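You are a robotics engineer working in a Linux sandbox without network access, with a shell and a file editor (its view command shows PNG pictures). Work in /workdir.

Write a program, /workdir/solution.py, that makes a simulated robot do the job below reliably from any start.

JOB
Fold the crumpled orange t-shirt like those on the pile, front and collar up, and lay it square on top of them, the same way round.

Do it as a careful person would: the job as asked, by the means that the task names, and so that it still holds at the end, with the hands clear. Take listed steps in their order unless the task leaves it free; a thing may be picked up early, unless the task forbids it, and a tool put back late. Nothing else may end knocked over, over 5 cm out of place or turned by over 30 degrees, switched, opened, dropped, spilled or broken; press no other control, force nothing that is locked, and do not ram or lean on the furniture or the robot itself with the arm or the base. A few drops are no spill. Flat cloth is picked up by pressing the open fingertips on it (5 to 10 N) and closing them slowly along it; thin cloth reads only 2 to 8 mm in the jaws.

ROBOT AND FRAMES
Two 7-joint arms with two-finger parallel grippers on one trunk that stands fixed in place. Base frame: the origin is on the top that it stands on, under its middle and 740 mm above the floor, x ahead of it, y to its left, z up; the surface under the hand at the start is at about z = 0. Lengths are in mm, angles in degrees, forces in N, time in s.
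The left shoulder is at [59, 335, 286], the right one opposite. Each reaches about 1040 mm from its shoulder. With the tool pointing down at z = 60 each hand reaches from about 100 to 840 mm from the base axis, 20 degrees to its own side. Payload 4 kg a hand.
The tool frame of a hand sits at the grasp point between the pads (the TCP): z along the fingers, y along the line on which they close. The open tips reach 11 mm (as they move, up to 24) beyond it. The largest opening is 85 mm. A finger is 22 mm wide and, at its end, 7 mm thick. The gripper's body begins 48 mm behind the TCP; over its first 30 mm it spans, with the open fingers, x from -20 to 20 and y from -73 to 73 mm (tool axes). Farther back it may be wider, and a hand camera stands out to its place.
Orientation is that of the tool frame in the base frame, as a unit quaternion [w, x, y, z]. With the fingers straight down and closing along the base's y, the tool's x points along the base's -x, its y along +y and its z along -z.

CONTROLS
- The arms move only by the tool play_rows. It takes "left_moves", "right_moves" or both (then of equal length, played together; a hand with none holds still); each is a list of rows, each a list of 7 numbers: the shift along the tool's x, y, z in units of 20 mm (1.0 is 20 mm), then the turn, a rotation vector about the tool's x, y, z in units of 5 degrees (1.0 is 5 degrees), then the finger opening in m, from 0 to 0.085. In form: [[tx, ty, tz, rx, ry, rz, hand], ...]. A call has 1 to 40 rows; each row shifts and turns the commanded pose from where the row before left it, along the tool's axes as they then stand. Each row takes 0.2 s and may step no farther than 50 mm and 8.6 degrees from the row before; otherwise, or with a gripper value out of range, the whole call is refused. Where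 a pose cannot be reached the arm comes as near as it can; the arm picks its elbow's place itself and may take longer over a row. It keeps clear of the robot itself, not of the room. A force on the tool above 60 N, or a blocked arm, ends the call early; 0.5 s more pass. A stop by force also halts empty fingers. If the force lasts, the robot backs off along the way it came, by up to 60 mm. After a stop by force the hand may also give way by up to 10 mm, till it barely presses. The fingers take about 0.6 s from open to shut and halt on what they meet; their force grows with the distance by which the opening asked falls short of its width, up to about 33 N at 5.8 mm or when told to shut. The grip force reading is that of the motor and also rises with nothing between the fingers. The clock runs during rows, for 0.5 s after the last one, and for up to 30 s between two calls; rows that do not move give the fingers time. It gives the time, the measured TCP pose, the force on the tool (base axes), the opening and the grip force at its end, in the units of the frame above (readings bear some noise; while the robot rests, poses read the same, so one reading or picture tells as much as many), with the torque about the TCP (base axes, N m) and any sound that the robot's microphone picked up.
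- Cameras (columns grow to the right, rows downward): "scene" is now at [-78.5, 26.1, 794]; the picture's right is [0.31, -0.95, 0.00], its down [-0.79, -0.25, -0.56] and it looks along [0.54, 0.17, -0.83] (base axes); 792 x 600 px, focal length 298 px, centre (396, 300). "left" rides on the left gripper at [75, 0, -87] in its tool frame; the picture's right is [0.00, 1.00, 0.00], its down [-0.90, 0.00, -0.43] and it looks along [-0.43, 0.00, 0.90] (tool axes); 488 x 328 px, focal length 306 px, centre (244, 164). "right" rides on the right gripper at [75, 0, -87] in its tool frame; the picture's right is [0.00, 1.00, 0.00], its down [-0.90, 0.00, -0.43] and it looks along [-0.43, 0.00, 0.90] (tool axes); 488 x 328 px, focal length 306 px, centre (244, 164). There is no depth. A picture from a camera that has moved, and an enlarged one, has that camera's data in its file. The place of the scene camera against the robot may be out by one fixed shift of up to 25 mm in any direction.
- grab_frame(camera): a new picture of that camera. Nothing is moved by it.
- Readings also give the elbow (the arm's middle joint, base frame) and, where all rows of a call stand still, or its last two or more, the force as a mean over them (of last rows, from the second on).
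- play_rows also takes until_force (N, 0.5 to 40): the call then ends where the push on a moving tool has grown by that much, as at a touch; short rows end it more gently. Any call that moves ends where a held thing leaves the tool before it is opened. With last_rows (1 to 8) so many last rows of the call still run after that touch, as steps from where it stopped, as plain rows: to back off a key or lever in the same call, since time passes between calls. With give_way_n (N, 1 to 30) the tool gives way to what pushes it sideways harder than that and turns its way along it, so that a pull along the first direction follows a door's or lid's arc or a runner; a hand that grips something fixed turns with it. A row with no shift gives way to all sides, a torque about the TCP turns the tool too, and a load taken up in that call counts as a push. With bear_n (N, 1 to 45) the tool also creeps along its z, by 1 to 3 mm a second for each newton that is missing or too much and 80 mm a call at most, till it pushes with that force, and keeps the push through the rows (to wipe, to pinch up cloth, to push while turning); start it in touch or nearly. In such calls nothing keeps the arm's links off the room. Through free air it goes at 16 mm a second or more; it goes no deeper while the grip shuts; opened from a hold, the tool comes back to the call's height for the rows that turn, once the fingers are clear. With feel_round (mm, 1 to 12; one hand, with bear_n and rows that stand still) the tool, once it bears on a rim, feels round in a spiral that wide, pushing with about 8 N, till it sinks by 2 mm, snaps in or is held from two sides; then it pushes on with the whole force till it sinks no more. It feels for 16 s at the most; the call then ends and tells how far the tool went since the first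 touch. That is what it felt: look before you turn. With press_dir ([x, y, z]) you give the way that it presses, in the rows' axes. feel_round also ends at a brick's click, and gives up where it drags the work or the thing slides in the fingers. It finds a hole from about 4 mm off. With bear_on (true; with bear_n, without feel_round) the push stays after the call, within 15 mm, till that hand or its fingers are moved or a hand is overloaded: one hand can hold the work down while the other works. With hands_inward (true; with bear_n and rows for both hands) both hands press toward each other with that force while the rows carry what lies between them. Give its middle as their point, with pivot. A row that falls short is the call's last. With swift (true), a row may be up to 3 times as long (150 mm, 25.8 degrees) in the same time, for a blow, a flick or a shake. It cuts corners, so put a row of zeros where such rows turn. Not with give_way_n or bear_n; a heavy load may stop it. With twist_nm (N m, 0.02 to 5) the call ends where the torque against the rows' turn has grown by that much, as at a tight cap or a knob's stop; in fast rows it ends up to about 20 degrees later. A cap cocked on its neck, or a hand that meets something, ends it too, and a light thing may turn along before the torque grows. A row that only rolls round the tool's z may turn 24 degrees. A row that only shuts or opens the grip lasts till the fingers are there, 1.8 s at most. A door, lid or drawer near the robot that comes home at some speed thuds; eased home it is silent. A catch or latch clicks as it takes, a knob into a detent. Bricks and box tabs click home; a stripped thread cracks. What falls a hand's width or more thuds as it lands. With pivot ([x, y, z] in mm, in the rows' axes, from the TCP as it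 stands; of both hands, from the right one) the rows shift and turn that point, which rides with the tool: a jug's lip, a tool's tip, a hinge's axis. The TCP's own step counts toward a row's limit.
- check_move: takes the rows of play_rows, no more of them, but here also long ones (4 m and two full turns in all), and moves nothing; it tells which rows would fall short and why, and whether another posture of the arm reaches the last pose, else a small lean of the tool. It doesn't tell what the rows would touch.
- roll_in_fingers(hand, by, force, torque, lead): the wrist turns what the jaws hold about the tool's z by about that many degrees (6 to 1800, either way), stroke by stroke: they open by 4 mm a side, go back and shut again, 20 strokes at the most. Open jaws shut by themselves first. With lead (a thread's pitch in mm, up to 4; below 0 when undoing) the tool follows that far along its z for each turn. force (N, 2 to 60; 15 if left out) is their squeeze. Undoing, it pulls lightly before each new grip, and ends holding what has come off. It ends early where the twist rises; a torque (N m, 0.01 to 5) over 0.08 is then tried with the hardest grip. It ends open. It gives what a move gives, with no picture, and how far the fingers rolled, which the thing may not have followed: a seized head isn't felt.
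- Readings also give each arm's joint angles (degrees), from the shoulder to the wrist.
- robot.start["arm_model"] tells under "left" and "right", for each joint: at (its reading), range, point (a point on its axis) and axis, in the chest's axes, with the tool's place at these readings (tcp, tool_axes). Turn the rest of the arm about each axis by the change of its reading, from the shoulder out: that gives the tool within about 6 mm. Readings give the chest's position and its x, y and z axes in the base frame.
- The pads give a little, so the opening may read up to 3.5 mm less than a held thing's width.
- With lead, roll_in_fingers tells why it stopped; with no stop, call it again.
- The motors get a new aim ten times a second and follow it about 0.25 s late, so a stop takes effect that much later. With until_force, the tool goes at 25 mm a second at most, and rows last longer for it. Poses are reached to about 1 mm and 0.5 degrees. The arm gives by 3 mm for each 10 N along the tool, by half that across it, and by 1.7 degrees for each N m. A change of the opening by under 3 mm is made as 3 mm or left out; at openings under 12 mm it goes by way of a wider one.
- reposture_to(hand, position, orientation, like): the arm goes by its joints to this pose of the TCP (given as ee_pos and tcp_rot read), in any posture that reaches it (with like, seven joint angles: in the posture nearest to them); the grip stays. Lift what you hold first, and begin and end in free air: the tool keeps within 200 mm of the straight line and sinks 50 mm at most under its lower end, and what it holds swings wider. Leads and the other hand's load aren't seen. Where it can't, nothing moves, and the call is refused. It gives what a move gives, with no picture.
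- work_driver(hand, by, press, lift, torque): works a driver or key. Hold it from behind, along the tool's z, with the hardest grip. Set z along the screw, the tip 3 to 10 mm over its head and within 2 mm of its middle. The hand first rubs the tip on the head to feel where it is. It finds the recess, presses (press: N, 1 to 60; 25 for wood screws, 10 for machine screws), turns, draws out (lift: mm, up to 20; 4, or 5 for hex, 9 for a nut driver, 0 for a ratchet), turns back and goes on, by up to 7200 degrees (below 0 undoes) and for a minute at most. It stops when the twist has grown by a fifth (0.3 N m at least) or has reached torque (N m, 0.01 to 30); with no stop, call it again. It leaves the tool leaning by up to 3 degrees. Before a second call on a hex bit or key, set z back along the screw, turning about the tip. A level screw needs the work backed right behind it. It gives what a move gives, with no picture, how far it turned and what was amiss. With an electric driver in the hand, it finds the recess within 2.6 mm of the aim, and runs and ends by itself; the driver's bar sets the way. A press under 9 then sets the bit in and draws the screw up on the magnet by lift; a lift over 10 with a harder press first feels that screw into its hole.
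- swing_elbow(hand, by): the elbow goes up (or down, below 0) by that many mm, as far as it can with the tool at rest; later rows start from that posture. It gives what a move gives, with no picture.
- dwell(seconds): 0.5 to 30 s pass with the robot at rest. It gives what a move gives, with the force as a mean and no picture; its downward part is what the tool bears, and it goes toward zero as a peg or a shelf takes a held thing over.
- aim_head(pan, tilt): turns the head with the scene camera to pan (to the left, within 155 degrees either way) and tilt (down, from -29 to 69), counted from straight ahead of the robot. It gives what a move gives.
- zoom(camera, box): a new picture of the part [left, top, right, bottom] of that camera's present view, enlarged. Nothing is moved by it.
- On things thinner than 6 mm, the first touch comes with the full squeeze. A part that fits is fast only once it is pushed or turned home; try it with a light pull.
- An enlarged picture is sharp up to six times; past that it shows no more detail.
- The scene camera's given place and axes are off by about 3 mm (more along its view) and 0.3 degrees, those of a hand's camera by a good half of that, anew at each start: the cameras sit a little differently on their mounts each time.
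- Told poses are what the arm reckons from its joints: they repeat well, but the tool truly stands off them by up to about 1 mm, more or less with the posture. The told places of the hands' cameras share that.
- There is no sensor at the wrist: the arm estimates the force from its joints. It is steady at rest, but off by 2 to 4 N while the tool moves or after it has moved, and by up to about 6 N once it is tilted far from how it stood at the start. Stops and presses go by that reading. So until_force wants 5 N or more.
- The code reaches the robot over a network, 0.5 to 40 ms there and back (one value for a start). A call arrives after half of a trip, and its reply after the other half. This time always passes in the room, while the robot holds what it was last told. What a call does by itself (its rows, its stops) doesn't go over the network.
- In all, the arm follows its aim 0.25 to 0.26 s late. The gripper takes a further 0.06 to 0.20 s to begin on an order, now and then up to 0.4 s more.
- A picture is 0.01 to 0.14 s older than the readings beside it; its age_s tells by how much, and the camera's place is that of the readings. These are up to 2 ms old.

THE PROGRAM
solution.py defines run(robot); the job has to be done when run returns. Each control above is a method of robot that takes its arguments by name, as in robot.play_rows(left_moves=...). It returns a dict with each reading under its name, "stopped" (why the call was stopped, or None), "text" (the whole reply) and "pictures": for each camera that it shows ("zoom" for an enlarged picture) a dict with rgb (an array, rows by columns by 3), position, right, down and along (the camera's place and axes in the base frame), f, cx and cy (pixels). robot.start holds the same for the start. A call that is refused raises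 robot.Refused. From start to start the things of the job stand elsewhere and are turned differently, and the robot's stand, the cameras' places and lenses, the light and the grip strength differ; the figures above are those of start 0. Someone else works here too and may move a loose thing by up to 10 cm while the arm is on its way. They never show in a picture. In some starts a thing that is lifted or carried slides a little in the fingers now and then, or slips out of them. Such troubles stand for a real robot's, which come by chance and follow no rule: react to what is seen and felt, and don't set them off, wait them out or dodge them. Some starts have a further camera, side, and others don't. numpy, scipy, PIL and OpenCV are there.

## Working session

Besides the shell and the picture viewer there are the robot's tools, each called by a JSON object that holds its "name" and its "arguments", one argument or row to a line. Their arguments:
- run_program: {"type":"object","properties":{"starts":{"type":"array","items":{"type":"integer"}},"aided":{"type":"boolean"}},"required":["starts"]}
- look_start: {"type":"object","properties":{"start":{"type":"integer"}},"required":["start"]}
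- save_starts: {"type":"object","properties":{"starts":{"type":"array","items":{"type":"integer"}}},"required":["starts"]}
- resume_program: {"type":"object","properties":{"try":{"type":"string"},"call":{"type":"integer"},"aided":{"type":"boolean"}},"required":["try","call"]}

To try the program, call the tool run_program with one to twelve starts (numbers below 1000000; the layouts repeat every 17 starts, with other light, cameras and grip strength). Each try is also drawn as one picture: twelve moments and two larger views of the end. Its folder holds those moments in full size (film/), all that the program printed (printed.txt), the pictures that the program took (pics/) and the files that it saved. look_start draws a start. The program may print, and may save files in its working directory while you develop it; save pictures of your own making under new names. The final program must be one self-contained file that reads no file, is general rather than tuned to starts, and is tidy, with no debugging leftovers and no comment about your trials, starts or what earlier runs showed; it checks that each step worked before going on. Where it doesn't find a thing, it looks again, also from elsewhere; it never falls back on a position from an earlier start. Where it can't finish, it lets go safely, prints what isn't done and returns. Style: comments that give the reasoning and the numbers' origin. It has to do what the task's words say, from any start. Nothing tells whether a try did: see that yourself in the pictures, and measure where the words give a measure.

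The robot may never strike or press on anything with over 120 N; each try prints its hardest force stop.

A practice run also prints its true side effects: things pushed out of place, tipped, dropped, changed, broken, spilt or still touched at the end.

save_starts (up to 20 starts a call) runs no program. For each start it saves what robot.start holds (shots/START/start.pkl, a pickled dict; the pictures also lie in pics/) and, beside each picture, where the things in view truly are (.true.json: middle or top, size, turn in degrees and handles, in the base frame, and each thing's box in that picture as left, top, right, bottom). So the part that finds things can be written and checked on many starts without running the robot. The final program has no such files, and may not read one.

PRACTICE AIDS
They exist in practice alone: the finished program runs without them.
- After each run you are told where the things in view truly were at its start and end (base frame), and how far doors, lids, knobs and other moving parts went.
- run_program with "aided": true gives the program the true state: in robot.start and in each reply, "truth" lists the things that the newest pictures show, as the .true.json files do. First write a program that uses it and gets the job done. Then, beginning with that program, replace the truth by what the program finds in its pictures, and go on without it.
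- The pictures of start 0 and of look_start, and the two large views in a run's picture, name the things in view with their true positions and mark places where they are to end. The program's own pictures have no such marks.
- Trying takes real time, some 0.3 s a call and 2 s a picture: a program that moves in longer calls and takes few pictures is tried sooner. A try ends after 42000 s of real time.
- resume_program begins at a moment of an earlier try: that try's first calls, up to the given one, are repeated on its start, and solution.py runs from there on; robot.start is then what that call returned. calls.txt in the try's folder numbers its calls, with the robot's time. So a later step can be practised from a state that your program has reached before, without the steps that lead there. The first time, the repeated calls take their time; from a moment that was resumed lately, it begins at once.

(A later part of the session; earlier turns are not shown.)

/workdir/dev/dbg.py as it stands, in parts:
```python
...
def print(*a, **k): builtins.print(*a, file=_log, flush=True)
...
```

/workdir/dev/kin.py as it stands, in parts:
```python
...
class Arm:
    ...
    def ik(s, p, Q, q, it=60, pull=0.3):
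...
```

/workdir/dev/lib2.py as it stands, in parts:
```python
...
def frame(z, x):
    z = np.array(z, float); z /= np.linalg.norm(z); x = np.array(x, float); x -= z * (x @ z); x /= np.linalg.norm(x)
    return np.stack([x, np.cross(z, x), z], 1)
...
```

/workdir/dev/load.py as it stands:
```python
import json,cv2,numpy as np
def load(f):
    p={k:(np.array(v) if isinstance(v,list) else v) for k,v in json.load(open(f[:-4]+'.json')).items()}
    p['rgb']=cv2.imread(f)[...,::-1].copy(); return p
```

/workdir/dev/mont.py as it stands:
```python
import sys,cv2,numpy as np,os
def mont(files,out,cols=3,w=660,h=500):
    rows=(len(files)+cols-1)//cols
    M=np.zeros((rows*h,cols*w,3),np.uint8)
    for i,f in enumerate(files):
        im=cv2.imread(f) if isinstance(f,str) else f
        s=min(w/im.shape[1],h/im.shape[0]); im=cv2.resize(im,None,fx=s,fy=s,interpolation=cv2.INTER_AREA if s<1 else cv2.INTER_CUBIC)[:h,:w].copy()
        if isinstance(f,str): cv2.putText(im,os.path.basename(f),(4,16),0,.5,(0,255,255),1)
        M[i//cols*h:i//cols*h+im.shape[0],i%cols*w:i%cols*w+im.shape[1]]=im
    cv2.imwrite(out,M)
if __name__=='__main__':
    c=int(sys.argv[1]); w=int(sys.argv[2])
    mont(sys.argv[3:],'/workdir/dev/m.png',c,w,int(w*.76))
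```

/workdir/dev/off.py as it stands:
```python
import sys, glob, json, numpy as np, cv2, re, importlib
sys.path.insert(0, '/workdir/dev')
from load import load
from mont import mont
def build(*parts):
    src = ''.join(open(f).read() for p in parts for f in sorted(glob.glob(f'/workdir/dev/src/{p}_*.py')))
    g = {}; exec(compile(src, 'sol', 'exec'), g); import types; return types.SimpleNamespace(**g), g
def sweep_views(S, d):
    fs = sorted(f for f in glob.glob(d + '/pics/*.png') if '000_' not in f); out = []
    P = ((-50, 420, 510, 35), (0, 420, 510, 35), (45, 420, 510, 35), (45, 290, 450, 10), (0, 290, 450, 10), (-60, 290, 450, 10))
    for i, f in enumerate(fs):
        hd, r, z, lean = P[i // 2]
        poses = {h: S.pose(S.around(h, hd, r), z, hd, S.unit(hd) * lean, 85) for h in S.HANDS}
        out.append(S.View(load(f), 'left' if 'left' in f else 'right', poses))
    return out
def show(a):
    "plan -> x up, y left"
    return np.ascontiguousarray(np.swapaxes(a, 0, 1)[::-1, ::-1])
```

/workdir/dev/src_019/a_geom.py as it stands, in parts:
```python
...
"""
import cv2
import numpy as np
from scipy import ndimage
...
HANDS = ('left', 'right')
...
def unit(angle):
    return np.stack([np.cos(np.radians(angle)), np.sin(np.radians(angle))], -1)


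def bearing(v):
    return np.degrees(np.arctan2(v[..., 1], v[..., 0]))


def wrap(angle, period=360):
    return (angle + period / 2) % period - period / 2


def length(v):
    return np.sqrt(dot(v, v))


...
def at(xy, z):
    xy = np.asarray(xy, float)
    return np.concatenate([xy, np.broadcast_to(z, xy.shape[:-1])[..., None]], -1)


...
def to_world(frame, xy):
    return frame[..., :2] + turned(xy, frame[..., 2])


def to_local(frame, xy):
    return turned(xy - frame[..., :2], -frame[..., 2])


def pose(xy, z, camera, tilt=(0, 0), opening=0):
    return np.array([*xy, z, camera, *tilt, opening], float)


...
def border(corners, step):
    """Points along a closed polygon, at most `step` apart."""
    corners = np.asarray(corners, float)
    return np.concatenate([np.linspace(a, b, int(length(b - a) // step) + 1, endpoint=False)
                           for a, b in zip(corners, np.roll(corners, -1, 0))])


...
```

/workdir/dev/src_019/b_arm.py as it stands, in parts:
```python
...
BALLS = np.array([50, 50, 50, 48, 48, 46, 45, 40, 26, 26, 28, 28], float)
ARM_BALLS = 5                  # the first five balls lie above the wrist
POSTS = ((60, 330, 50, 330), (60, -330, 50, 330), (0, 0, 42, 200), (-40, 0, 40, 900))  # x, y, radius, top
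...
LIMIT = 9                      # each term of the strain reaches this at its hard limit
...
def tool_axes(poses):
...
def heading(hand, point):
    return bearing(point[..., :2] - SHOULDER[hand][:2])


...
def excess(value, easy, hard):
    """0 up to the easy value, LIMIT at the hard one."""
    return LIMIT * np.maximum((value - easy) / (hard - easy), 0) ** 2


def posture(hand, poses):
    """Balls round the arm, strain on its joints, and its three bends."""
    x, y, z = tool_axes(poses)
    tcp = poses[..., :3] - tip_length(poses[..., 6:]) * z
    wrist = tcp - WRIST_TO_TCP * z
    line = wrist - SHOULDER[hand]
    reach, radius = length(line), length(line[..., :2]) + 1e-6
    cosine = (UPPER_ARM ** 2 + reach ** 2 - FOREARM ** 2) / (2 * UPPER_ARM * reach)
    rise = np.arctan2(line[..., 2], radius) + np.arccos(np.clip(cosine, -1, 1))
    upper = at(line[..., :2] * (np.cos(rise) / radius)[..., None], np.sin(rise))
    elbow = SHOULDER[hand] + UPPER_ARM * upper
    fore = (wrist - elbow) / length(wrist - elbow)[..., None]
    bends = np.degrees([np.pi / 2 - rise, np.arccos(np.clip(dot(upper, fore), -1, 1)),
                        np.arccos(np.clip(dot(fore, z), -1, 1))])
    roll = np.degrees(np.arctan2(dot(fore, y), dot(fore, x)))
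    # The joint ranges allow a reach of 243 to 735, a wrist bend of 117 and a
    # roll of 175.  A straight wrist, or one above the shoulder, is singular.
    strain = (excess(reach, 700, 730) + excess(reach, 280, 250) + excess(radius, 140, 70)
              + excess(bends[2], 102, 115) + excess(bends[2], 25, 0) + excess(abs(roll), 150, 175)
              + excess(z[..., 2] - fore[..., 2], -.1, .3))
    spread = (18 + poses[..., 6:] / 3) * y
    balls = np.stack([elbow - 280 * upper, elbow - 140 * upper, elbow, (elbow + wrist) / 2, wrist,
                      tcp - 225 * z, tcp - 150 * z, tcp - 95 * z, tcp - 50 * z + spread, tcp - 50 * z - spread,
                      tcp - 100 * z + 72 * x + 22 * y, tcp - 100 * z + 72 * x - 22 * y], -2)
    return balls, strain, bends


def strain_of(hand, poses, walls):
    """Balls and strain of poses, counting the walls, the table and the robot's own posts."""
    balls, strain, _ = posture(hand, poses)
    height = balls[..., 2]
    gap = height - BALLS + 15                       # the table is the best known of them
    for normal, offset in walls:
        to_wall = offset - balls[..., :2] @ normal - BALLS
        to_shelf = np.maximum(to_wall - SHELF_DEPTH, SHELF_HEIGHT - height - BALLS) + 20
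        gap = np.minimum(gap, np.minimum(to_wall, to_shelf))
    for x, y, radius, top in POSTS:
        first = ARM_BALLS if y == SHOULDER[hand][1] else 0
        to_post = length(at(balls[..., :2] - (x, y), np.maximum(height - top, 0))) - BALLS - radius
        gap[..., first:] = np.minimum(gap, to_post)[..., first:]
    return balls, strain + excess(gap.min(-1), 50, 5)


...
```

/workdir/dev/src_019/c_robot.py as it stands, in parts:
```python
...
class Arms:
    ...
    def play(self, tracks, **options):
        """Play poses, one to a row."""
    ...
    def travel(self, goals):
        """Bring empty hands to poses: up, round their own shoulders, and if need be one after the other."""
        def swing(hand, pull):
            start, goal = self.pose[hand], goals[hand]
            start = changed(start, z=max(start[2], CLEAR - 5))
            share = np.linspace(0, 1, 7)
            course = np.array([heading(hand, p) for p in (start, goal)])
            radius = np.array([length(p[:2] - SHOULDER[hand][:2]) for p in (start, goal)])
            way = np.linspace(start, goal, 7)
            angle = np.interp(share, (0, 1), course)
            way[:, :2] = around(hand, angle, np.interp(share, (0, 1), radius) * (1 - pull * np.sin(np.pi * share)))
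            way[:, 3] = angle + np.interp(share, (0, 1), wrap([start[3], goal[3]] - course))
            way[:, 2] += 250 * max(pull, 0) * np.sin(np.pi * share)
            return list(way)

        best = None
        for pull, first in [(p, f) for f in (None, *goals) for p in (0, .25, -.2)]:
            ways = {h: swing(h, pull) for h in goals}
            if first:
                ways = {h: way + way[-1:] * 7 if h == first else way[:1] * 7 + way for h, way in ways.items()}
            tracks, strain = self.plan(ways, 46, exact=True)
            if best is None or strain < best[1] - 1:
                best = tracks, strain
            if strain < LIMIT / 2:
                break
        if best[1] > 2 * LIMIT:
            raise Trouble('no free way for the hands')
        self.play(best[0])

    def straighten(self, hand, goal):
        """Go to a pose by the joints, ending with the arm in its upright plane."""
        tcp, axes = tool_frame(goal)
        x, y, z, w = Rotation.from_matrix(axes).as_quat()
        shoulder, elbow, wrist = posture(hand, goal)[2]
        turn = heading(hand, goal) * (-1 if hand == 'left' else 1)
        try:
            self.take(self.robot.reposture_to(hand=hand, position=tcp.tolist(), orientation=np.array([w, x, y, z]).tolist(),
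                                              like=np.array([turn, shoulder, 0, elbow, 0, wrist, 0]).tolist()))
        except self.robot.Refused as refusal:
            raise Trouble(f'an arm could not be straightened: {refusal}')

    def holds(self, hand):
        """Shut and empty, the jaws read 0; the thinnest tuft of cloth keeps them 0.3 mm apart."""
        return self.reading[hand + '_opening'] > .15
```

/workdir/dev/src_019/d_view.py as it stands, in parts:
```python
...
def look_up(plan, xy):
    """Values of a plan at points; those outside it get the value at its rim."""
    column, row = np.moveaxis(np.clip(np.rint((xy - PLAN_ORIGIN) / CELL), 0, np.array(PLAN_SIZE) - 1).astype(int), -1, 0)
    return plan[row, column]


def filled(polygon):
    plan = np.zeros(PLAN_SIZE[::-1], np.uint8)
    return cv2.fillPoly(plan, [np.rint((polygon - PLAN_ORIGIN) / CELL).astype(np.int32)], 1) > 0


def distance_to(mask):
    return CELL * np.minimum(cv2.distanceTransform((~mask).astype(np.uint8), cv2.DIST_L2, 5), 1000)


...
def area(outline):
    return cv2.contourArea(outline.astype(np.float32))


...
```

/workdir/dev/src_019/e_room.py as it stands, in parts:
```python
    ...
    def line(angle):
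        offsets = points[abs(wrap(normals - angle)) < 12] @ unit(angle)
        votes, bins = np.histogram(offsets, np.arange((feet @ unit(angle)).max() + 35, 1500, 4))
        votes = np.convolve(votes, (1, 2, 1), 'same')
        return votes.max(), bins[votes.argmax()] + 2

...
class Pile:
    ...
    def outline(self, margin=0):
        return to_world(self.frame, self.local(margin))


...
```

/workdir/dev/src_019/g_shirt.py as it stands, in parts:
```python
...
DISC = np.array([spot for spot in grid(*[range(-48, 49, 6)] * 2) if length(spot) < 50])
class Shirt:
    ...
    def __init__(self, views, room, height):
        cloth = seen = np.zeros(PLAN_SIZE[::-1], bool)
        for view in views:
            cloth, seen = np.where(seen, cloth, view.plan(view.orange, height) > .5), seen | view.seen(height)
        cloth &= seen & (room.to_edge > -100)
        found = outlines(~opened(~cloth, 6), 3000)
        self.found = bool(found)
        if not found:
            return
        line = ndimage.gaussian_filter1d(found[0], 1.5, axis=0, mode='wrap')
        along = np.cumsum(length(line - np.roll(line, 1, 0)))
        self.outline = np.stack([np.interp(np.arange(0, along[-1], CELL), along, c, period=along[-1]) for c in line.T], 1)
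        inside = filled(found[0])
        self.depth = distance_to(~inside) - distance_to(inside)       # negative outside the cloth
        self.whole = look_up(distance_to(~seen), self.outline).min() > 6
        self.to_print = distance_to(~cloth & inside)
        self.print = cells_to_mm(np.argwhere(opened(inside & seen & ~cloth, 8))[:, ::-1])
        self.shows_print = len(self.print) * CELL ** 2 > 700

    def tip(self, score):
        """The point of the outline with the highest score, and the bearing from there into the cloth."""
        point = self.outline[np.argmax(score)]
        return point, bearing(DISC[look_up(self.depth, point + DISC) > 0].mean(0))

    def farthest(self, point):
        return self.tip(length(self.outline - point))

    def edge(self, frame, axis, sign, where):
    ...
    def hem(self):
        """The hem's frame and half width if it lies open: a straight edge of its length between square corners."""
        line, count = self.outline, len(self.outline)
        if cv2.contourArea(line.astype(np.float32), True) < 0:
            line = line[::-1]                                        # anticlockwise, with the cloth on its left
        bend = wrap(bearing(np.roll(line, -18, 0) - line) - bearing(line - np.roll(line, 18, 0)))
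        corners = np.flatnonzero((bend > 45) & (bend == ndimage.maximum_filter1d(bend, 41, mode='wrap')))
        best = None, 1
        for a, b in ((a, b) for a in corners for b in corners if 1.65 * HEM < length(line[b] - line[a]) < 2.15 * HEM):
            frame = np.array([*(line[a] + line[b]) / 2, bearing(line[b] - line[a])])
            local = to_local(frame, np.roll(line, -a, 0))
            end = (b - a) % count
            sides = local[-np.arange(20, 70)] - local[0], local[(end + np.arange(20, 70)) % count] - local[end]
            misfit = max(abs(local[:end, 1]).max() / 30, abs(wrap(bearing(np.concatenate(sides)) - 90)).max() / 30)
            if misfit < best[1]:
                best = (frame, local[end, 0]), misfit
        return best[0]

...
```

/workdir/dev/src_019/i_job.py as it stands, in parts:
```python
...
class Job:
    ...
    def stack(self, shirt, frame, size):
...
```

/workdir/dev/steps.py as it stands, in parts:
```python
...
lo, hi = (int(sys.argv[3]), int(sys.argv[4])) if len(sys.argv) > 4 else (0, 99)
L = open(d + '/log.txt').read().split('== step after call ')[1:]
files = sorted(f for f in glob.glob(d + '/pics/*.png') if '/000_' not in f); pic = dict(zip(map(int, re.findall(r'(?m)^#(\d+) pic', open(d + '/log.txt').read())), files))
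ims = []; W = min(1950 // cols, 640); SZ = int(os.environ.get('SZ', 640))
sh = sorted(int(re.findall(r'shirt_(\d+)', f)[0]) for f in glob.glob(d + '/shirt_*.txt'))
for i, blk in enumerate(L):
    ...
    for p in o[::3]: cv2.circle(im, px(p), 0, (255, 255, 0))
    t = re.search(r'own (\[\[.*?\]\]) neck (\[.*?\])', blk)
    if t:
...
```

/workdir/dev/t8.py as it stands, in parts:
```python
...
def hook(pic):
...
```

```bash
cd /workdir/dev/src && python3 - <<'EOF'
def sub(f, *pairs):
    s = open(f).read()
    for a, b in zip(pairs[::2], pairs[1::2]):
        assert s.count(a) == 1, (f, a, s.count(a)); s = s.replace(a, b)
    open(f, 'w').write(s)
open('../sub.py', 'w').write('''def sub(f, *pairs):
    f = '/workdir/dev/' + f; s = open(f).read()
    for a, b in zip(pairs[::2], pairs[1::2]):
        assert s.count(a) == 1, (f, a, s.count(a)); s = s.replace(a, b)
    open(f, 'w').write(s)
def cut(f, a, b, new):
    f = '/workdir/dev/' + f; s = open(f).read(); assert s.count(a) == 1, (f, a, s.count(a))
    i = s.index(a); j = s.index(b, i + 1) if b else len(s); open(f, 'w').write(s[:i] + new + s[j:])
''')
sub('b_arm.py',
'''    """0 up to the easy value, LIMIT at the hard one."""
    return LIMIT * np.maximum((value - easy) / (hard - easy), 0) ** 2
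''', '''    """0 up to the easy value, LIMIT at the hard one, and steep beyond that."""
    share = np.maximum((value - easy) / (hard - easy), 0)
    return LIMIT * (share ** 2 + 10 * np.maximum(share - 1, 0))
''',
'''    """Balls round the arm, strain on its joints, and its three bends."""''', '''    """Balls round the arm, strain on its joints, and the direction of its forearm with its three bends."""''',
'''    # roll of 175.  A straight wrist, or one above the shoulder, is singular.
    strain = (excess(reach, 700, 730) + excess(reach, 280, 250) + excess(radius, 140, 70)
''', '''    # roll of 175.  A straight wrist, or one above the shoulder, is singular, and
    # an upper arm that leans back does not follow when the hand swings round.
    strain = (excess(reach, 700, 730) + excess(reach, 280, 250) + excess(radius, 140, 70) + excess(bends[0], 10, -15)
''',
'''    return balls, strain, bends
''', '''    return balls, strain, (fore, bends)


def joint_angles(hand, goal):
    """The seven joints' angles at a pose, with the arm in its upright plane."""
    balls, _, (fore, (shoulder, elbow, wrist)) = posture(hand, goal)
    x, y, z = tool_axes(goal)
    turn, sign = heading(hand, balls[ARM_BALLS - 1]), -1 if hand == 'left' else 1
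    normal = at(unit(turn + 90), 0)
    twist, roll = np.degrees(np.arctan2([z @ normal, fore @ y], [z @ np.cross(normal, fore), fore @ x]))
    return np.array([sign * turn, shoulder, 0, elbow, -sign * twist, wrist, sign * roll])
''',
'''        to_wall = offset - balls[..., :2] @ normal - BALLS
''', '''        to_wall = offset - balls[..., :2] @ normal - BALLS - STRAY
''',
'''ARM_BALLS = 5 ''', '''STRAY = np.array([7, 14, 20, 10] + [0] * 8)     # the elbow does not quite keep to that plane
ARM_BALLS = 5 ''')
sub('c_robot.py',
'''        best = None
        for pull''', '''        self.level_elbows()
        best = None
        for pull''',
'''        self.play(best[0])
''', '''        self.play(best[0])
        self.level_elbows()
''',
'''        shoulder, elbow, wrist = posture(hand, goal)[2]
        turn = heading(hand, goal) * (-1 if hand == 'left' else 1)
''', '',
'''like=np.array([turn, shoulder, 0, elbow, 0, wrist, 0]).tolist()))''', '''like=joint_angles(hand, goal).tolist()))''',
'''    def holds(self''', '''    def level_elbows(self):
        """An elbow lags whenever its hand swings round, and the lags would add up; bring it back into its plane."""
        for hand in HANDS:
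            off = length(self.reading[hand + '_elbow'] - posture(hand, self.pose[hand])[0][ELBOW])
            if off > 40 or abs(self.reading[hand + '_joint angles'][2]) > 35:
                with suppress(Trouble):            # too near the other arm: it is done at the next stop
                    self.straighten(hand, self.pose[hand])

    def holds(self''')
sub('b_arm.py', 'ARM_BALLS = 5                  # the first five balls lie above the wrist', 'ELBOW, WRIST = 2, 4            # the numbers of their balls',
 'balls[ARM_BALLS - 1]', 'balls[WRIST]', 'first = ARM_BALLS if', 'first = WRIST + 1 if')
sub('a_geom.py', 'import cv2\n', 'from contextlib import suppress\n\nimport cv2\n')
EOF
cd .. && cat > fake.py <<'EOF'
"""kinematic stand-in for the robot, with the least-norm IK that the simulator uses"""
import numpy as np, pickle, inspect
from scipy.spatial.transform import Rotation as Rot
from kin import Arm
H = ('left', 'right')
def seg(a, b, n): return np.linspace(a, b, n)
class Fake:
    class Refused(Exception): pass
    def __init__(s, k, walls=()):
        s.start = pickle.load(open(f'/workdir/shots/{k}/start.pkl', 'rb')); s.r = {a: b for a, b in s.start.items() if a not in ('pictures', 'arm_model')}; s.hook = None
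        s.A = {h: Arm(s.start, h) for h in H}; s.q = {h: np.array(s.start[h + '_joint angles'], float) for h in H}; s.walls = walls; s.notes = []; s.repost = 0; s.P = {}
        for h in H: s.put(h, *s.get(h))
    def get(s, h):
        q = s.r[h + '_tcp_rot']; return np.array(s.r[h + '_ee_pos'], float), Rot.from_quat([*q[1:], q[0]])
    def put(s, h, p, R):
        s.q[h], e, a, P = s.A[h].ik(p, R.as_matrix(), s.q[h], it=4, pull=0)
        if e > 3: s.q[h], e, a, P = s.A[h].ik(p, R.as_matrix(), s.q[h], it=20, pull=0)
        z = R.as_matrix()[:, 2]; w = p - 310 * z
        s.P[h] = np.r_[seg(P[1], P[3], 6)[2:], seg(P[3], w, 5)[1:], seg(w, p - 95 * z, 4)[1:]]
        q = R.as_quat(); s.r = dict(s.r); s.r[h + '_ee_pos'] = p.tolist(); s.r[h + '_tcp_rot'] = [q[3], *q[:3]]
        s.r[h + '_joint angles'] = s.q[h].tolist(); s.r[h + '_elbow'] = P[3].tolist(); return e
    def play_rows(s, **k):
        n = len(k.get('left_moves') or k['right_moves']); assert n <= 40; wall = arm = lim = 999; err = 0
        for i in range(n):
            for h in H:
                if h + '_moves' not in k: continue
                r = np.array(k[h + '_moves'][i]); p, R = s.get(h)
                if np.linalg.norm(r[:3]) * 20 > 50 or np.linalg.norm(r[3:6]) * 5 > 8.6: raise s.Refused(f'row too long {r}')
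                err = max(err, s.put(h, p + R.apply(r[:3] * 20), R * Rot.from_rotvec(r[3:6] * 5, degrees=True))); s.r[h + '_opening'] = max(r[6] * 1000, 2.); s.r[h + '_finger_force'] = 33.
                L = s.A[h].lim; m = np.minimum(s.q[h] - L[:, 0], L[:, 1] - s.q[h])
                if m.min() < lim: lim, which = m.min(), f'{h[0]}{m.argmin() + 1}'
                for nrm, off in s.walls: wall = min(wall, off - (s.P[h][:, :2] @ nrm).max() - 48)
            arm = min(arm, np.linalg.norm(s.P['left'][:, None] - s.P['right'], axis=-1).min() - 92)
            if 'until_force' in k and n > 22 and len(k) == 2 and p[2] < 66: s.r['stopped'] = 'touch'; break
        else: s.r['stopped'] = None
        who = [x.function for x in inspect.stack(0)[1:8] if x.function not in ('play', 'move', 'travel', '<lambda>')][0]
        s.notes.append((who, wall, arm, lim, which, err)); s.r['t'] = round(s.r['t'] + n * .2 + .5, 1); return s.r
    def reposture_to(s, hand, position, orientation, like):
        s.q[hand] = np.array(like); s.put(hand, np.array(position), Rot.from_quat([*orientation[1:], orientation[0]])); s.r['t'] += 3; s.repost += 1
        assert abs(s.q[hand] - like).max() < 6, (s.q[hand], like); return s.r
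    def dwell(s, seconds): s.r = dict(s.r); s.r['t'] += seconds; return s.r
    def grab_frame(s, camera):
        p, R = s.get(camera); M = R.as_matrix()
        pic = dict(position=p + M @ [75, 0, -87], right=M[:, 1], down=M @ [-.9017, 0, -.4323], along=M @ [-.4323, 0, .9017], f=306., cx=244., cy=164., rgb=np.zeros((328, 488, 3), 'u1'))
        if s.hook: pic['rgb'] = s.hook(pic)
        return dict(s.r, pictures={camera: pic})
EOF
cat > t10.py <<'EOF'
"""which tips would the new rule take, on the stored outlines after two-handed lays"""
from off import *
import pickle, zlib, base64
S, g = build('[a-g]')
def shirt_of(o):
    s = object.__new__(S.Shirt); s.outline = S.border(o, 2.5); inside = S.filled(o); s.depth = S.distance_to(~inside) - S.distance_to(inside); return s
ims = []
for d in sorted(glob.glob('../runs/019_*')):
    L = open(d + '/log.txt').read().split('== step after call ')[1:]
    sh = sorted(int(re.findall(r'shirt_(\d+)', f)[0]) for f in glob.glob(d + '/shirt_*.txt'))
    for i, blk in enumerate(L):
        if not i or 'trouble' in L[i - 1] or not re.search(r"do \['(spread|lay_flat)", L[i - 1]): continue
        c0 = int(blk.split()[0]); k = [k for k in sh if k > c0]
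        if not k or 'trouble' in blk.split('-- do')[0]: continue
        lay = pickle.loads(zlib.decompress(base64.b64decode(open(f'{d}/state_{c0}.txt').read())))['layout']; fr = lay['spread' if "['spread" in L[i - 1] else 'flat']
        s = shirt_of(np.loadtxt(f'{d}/shirt_{k[0]}.txt').reshape(-1, 2)); x, y = S.to_local(fr, s.outline).T
        tips = [s.tip(y + sg * x) for sg in (1, -1)]; c = (0, 0, 255)
        if S.length(tips[0][0] - tips[1][0]) < 260:
            low = s.tip(y); tips = low, min((s.tip(sg * x - y) for sg in (1, -1)), key=lambda e: S.length(e[0] - low[0])); c = (255, 0, 255)
        im = np.zeros((200, 240, 3), 'u1'); px = lambda p: tuple(np.rint(S.to_local(fr, np.array(p[:2], float)) * (.38, -.38) + (120, 180)).astype(int).tolist())
        cv2.fillPoly(im, [np.array([px(p) for p in s.outline])], (60, 110, 150))
        t = re.search(r'own (\[\[.*?\]\]) neck (\[.*?\])', blk)
        for n, p in zip('0123N', eval(t[1]) + [eval(t[2])]): cv2.putText(im, n, (px(p)[0] - 4, px(p)[1] + 4), 0, .45, (255, 255, 255), 1)
        for p, a in tips: cv2.circle(im, px(p), 7, c, 2)
        hem = s.hem()
        if hem: cv2.line(im, px(S.to_world(hem[0], [hem[1], 0])), px(S.to_world(hem[0], [-hem[1], 0])), (0, 255, 0), 2)
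        cv2.putText(im, f"{d.split('start')[1]}/{i} {S.area(s.outline) / 1000:.0f}", (2, 10), 0, .4, (0, 255, 255)); ims.append(im)
mont(ims, 'm.png', 8, 240, 200)
EOF
python3 t10.py
```

```text
(no output)
```

View /workdir/dev/m.png

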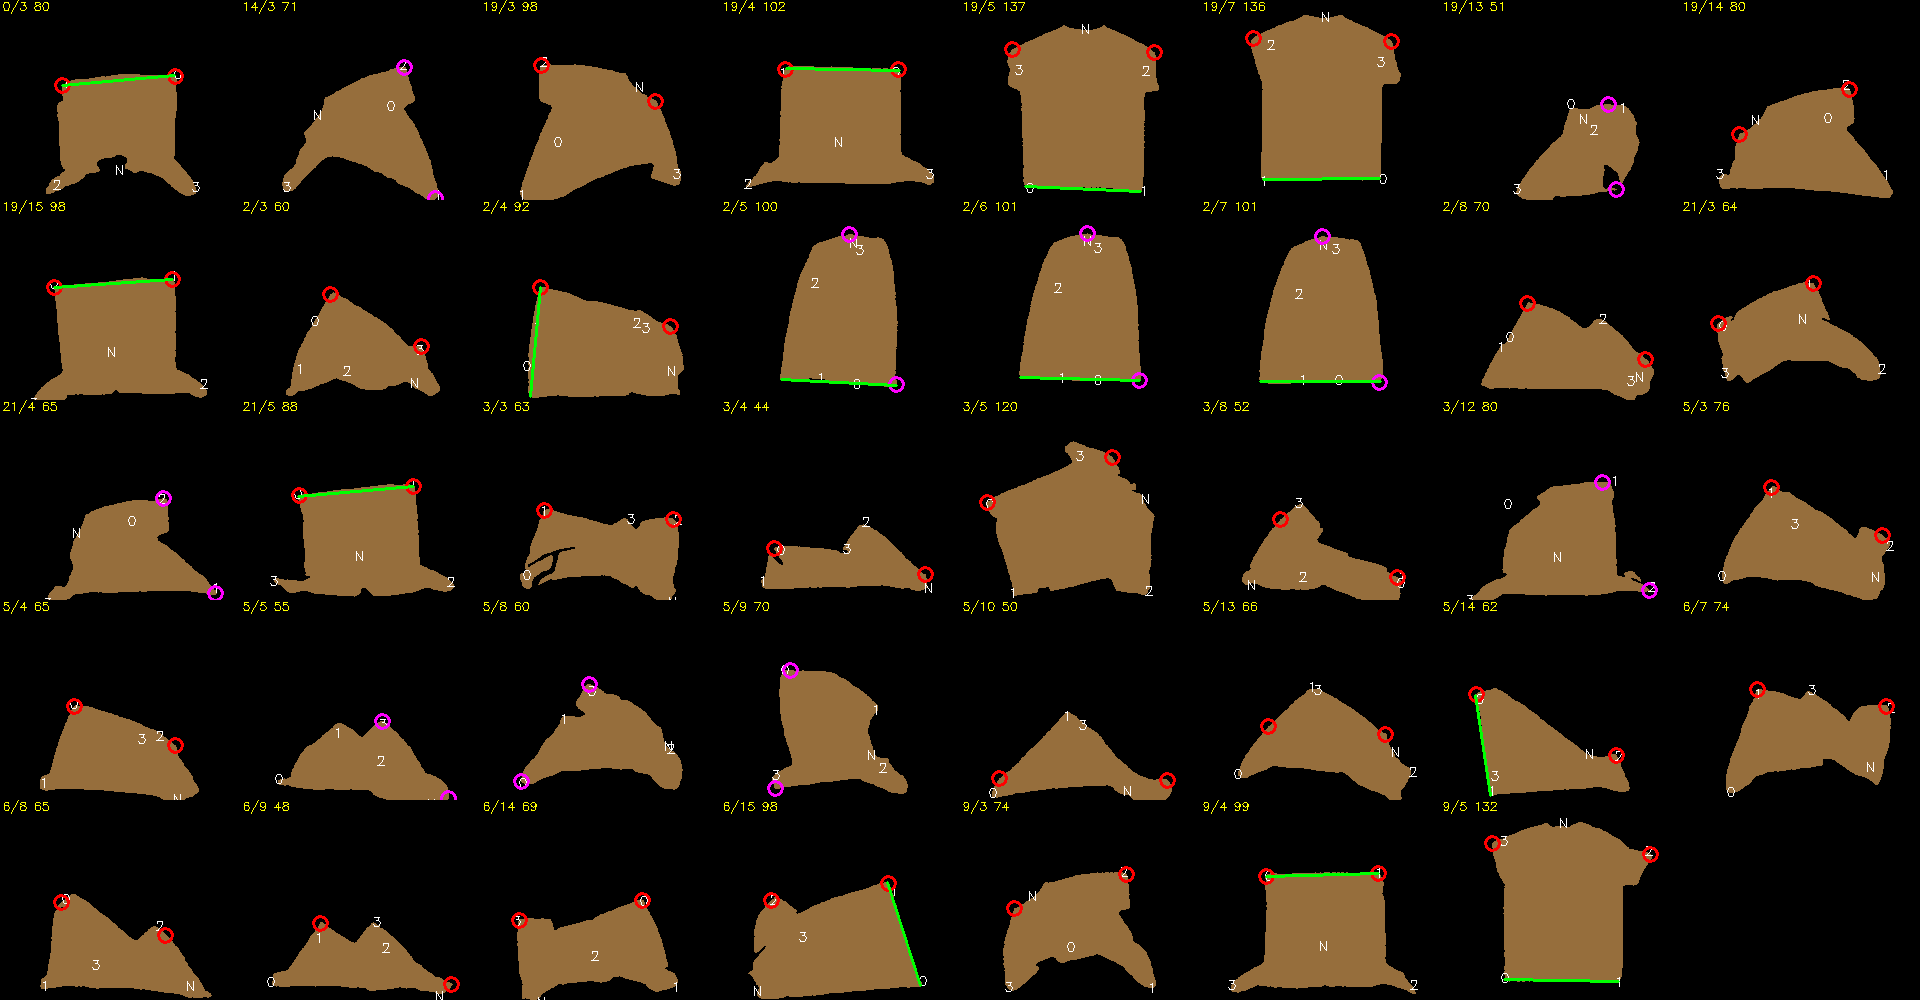

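```bash
cd /workdir/dev && python3 - <<'EOF'
from sub import *
sub('src/g_shirt.py',
'''        line = ndimage.gaussian_filter1d(found[0], 1.5, axis=0, mode='wrap')
        along = np.cumsum(length(line - np.roll(line, 1, 0)))
        self.outline = np.stack([np.interp(np.arange(0, along[-1], CELL), along, c, period=along[-1]) for c in line.T], 1)
        inside = filled(found[0])
        self.depth = distance_to(~inside) - distance_to(inside)       # negative outside the cloth
''', '''        self.trace(found[0])
        inside = filled(found[0])
''',
'''    def tip(self, score):
        """The point of the outline with the highest score, and the bearing from there into the cloth."""
        point = self.outline[np.argmax(score)]
        return point, bearing(DISC[look_up(self.depth, point + DISC) > 0].mean(0))

    def farthest(self, point):
        return self.tip(length(self.outline - point))
''', '''    def trace(self, line):
        """Note the outline, anticlockwise and with a point every 2 mm, and its corners and notches."""
        self.depth = distance_to(~filled(line)) - distance_to(filled(line))       # negative outside the cloth
        line = line[::-1] if cv2.contourArea(line.astype(np.float32), True) < 0 else line
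        line = ndimage.gaussian_filter1d(line, 1.5, axis=0, mode='wrap')
        along = np.cumsum(length(line - np.roll(line, 1, 0)))
        line = self.outline = np.stack([np.interp(np.arange(0, along[-1], CELL), along, c, period=along[-1]) for c in line.T], 1)
        bend = wrap(bearing(np.roll(line, -18, 0) - line) - bearing(line - np.roll(line, 18, 0)))
        self.corners, self.notches = (np.flatnonzero((b > 45) & (b == ndimage.maximum_filter1d(b, 41, mode='wrap')))
                                      for b in (bend, -bend))

    def inward(self, point):
        """The bearing into the cloth from a point of its outline."""
        return bearing(DISC[look_up(self.depth, point + DISC) > 0].mean(0))

    def farthest(self, point):
        return self.outline[np.argmax(length(self.outline - point))]

    def neighbours(self, frame):
        """Two tips to hold next, after a lay by two others that ended on the x axis of this frame.

        The shirt falls open when it hangs from two neighbours among its sleeves and hem corners.
        """
        line, count = self.outline, len(self.outline)
        x, y = to_local(frame, line).T
        ends = {way: line[np.argmax(-way * x - y)] for way in (1, -1)}      # reached along the outline either way
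        # A free sleeve has a corner within 110 mm of its armpit's notch; on the hem's side there is none so near.
        cuffs = [(way * (corner - notch) % count * CELL, corner, way) for notch in self.notches[y[self.notches] > 70]
                 for corner in self.corners[y[self.corners] > 90] for way in (1, -1)]
        if not cuffs or min(cuffs)[0] > 110:
            lowest = line[np.argmax(y)]
            return lowest, min(ends.values(), key=lambda end: length(end - lowest))
        _, cuff, way = min(cuffs)
        # The end that was held beyond its shoulder is the other sleeve if it is far off, or else the neck.
        if length(ends[way] - line[cuff]) > 320:
            return line[cuff], ends[way]
        return line[cuff], line[np.argmax(y + way * x)]
''',
'''        line, count = self.outline, len(self.outline)
        if cv2.contourArea(line.astype(np.float32), True) < 0:
            line = line[::-1]                                        # anticlockwise, with the cloth on its left
        bend = wrap(bearing(np.roll(line, -18, 0) - line) - bearing(line - np.roll(line, 18, 0)))
        corners = np.flatnonzero((bend > 45) & (bend == ndimage.maximum_filter1d(bend, 41, mode='wrap')))
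        best''', '''        line, count, corners = self.outline, len(self.outline), self.corners
        best''')
s = open('t10.py').read()
s = s.replace("s.outline = S.border(o, 2.5); inside = S.filled(o); s.depth = S.distance_to(~inside) - S.distance_to(inside); return s", "s.trace(S.border(o, 2.5)); return s")
i = s.index("        tips = [s.tip"); j = s.index("        im = np.zeros")
s = s[:i] + "        tips = s.neighbours(fr); c = (0, 0, 255)\n" + s[j:]
s = s.replace("for p, a in tips: cv2.circle(im, px(p), 7, c, 2)", "for p in tips: cv2.circle(im, px(p), 7, c, 2)\n        for p in s.outline[s.notches]: cv2.circle(im, px(p), 2, (255, 255, 0), -1)\n        for p in s.outline[s.corners]: cv2.circle(im, px(p), 2, (255, 0, 255), -1)")
open('t10.py', 'w').write(s)
EOF
python3 t10.py
```

```text
(no output)
```

View /workdir/dev/m.png

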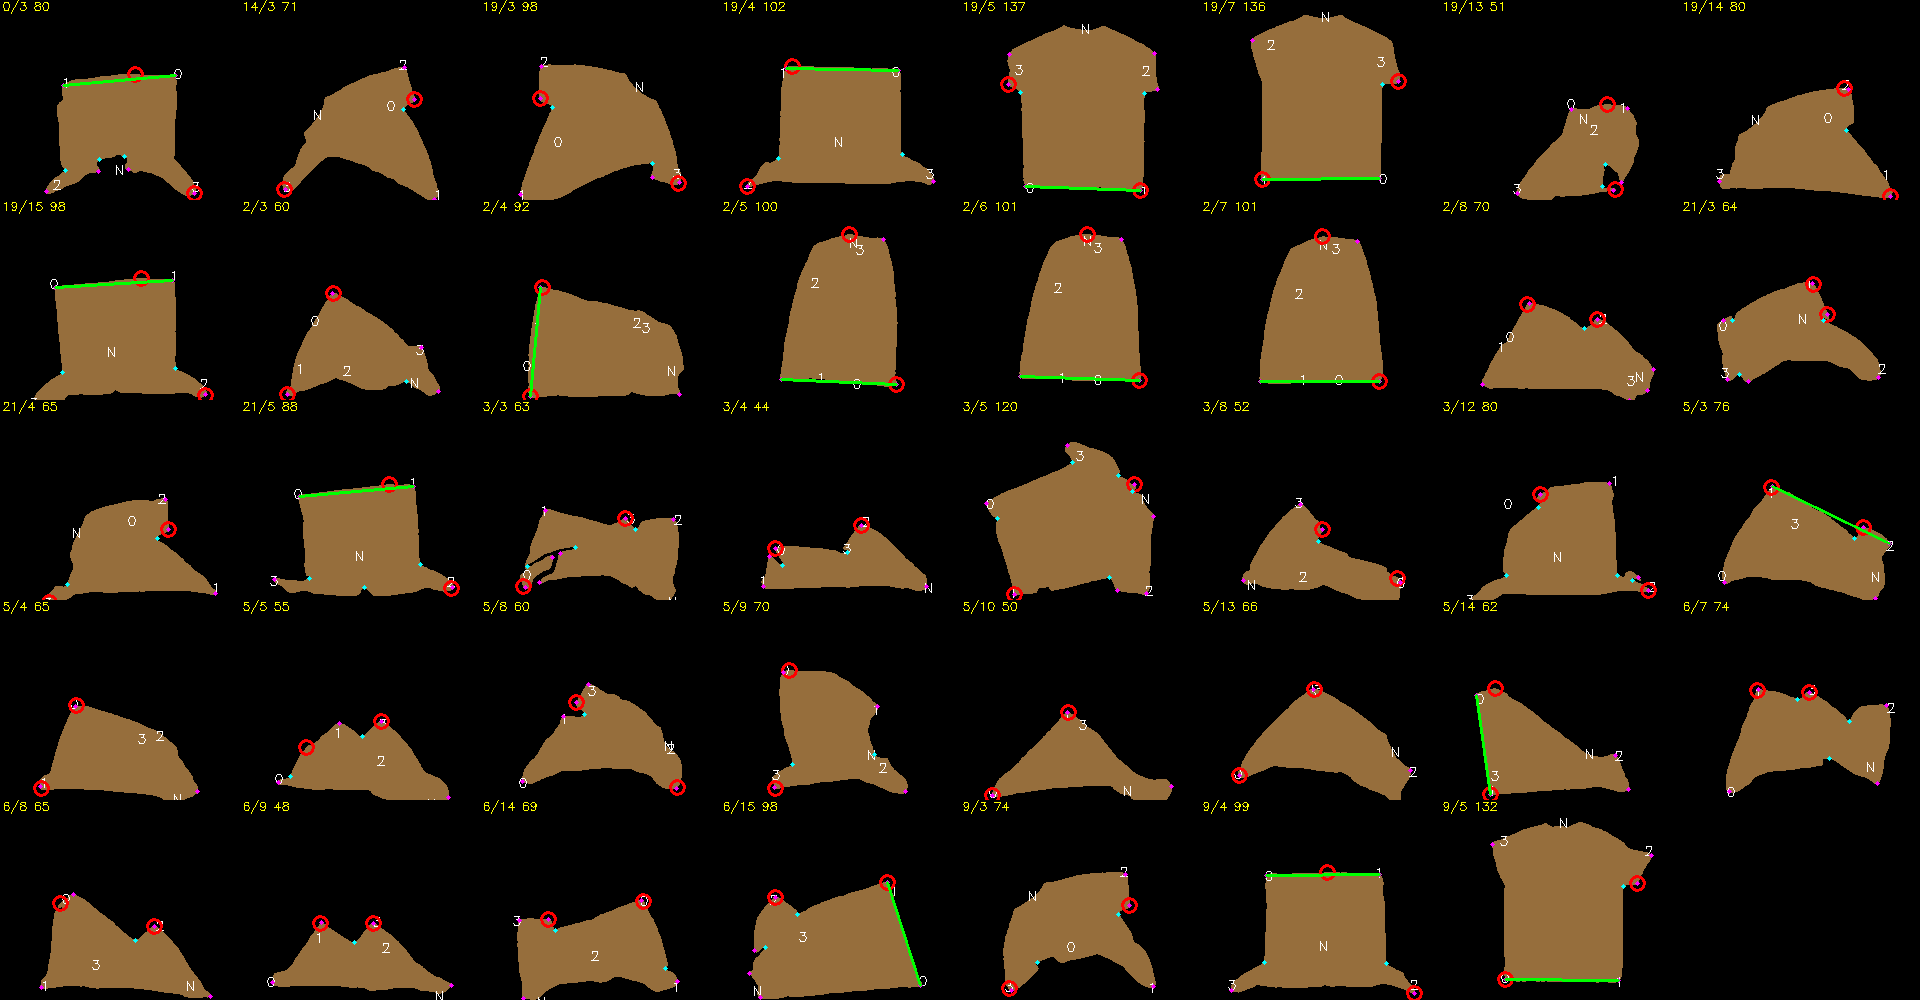

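```bash
cd /workdir/dev && cat > t11.py <<'EOF'
from off import *
ims = []
for a in sys.argv[1:]:
    k, n = a.split(':'); d = f'../runs/{k}'
    files = sorted(f for f in glob.glob(d + '/pics/*.png') if '/000_' not in f); pic = dict(zip(map(int, re.findall(r'(?m)^#(\d+) pic', open(d + '/log.txt').read())), files))
    p = load(pic[int(n)]); c = cv2.GaussianBlur(p['rgb'].astype('f'), (0, 0), .8) + 1; r, g, b = np.moveaxis(c, -1, 0)
    ims += [p['rgb'][..., ::-1].copy(), cv2.applyColorMap(np.clip((b / r - .2) * 255 / .6, 0, 255).astype('u1'), cv2.COLORMAP_JET), cv2.applyColorMap(np.clip((g / r - .5) * 255 / .5, 0, 255).astype('u1'), cv2.COLORMAP_JET), np.dstack([((b < .45 * r) & (g > .42 * r) & (g < .8 * r) & (r > 25)).astype('u1') * 255] * 3)]
    m = (b < .55 * r); print(a, np.percentile((b / r)[m], [5, 50, 95, 99]).round(2), np.percentile((g / r)[m], [1, 50, 95, 99]).round(2), 'table', np.percentile((b / r)[~m], [1, 5, 50]).round(2), np.percentile((g / r)[~m], [5, 50]).round(2))
mont(ims, 'm.png', 4, 488, 328)
EOF
python3 t11.py 019_start3:140 019_start3:80 019_start6:110 019_start2:57
```

```text
019_start3:140 [0.38 0.41 0.47 0.52] [0.74 0.78 0.8  0.82] table [0.79 0.88 0.93] [0.97 1.01]
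019_start3:80 [0.39 0.41 0.46 0.52] [0.72 0.78 0.79 0.81] table [0.73 0.88 0.93] [0.96 1.01]
019_start6:110 [0.38 0.41 0.46 0.52] [0.7  0.76 0.78 0.8 ] table [0.8  0.85 0.91] [0.94 0.98]
019_start2:57 [0.29 0.33 0.45 0.53] [0.64 0.71 0.76 0.82] table [0.63 0.69 0.77] [0.91 0.94]
```

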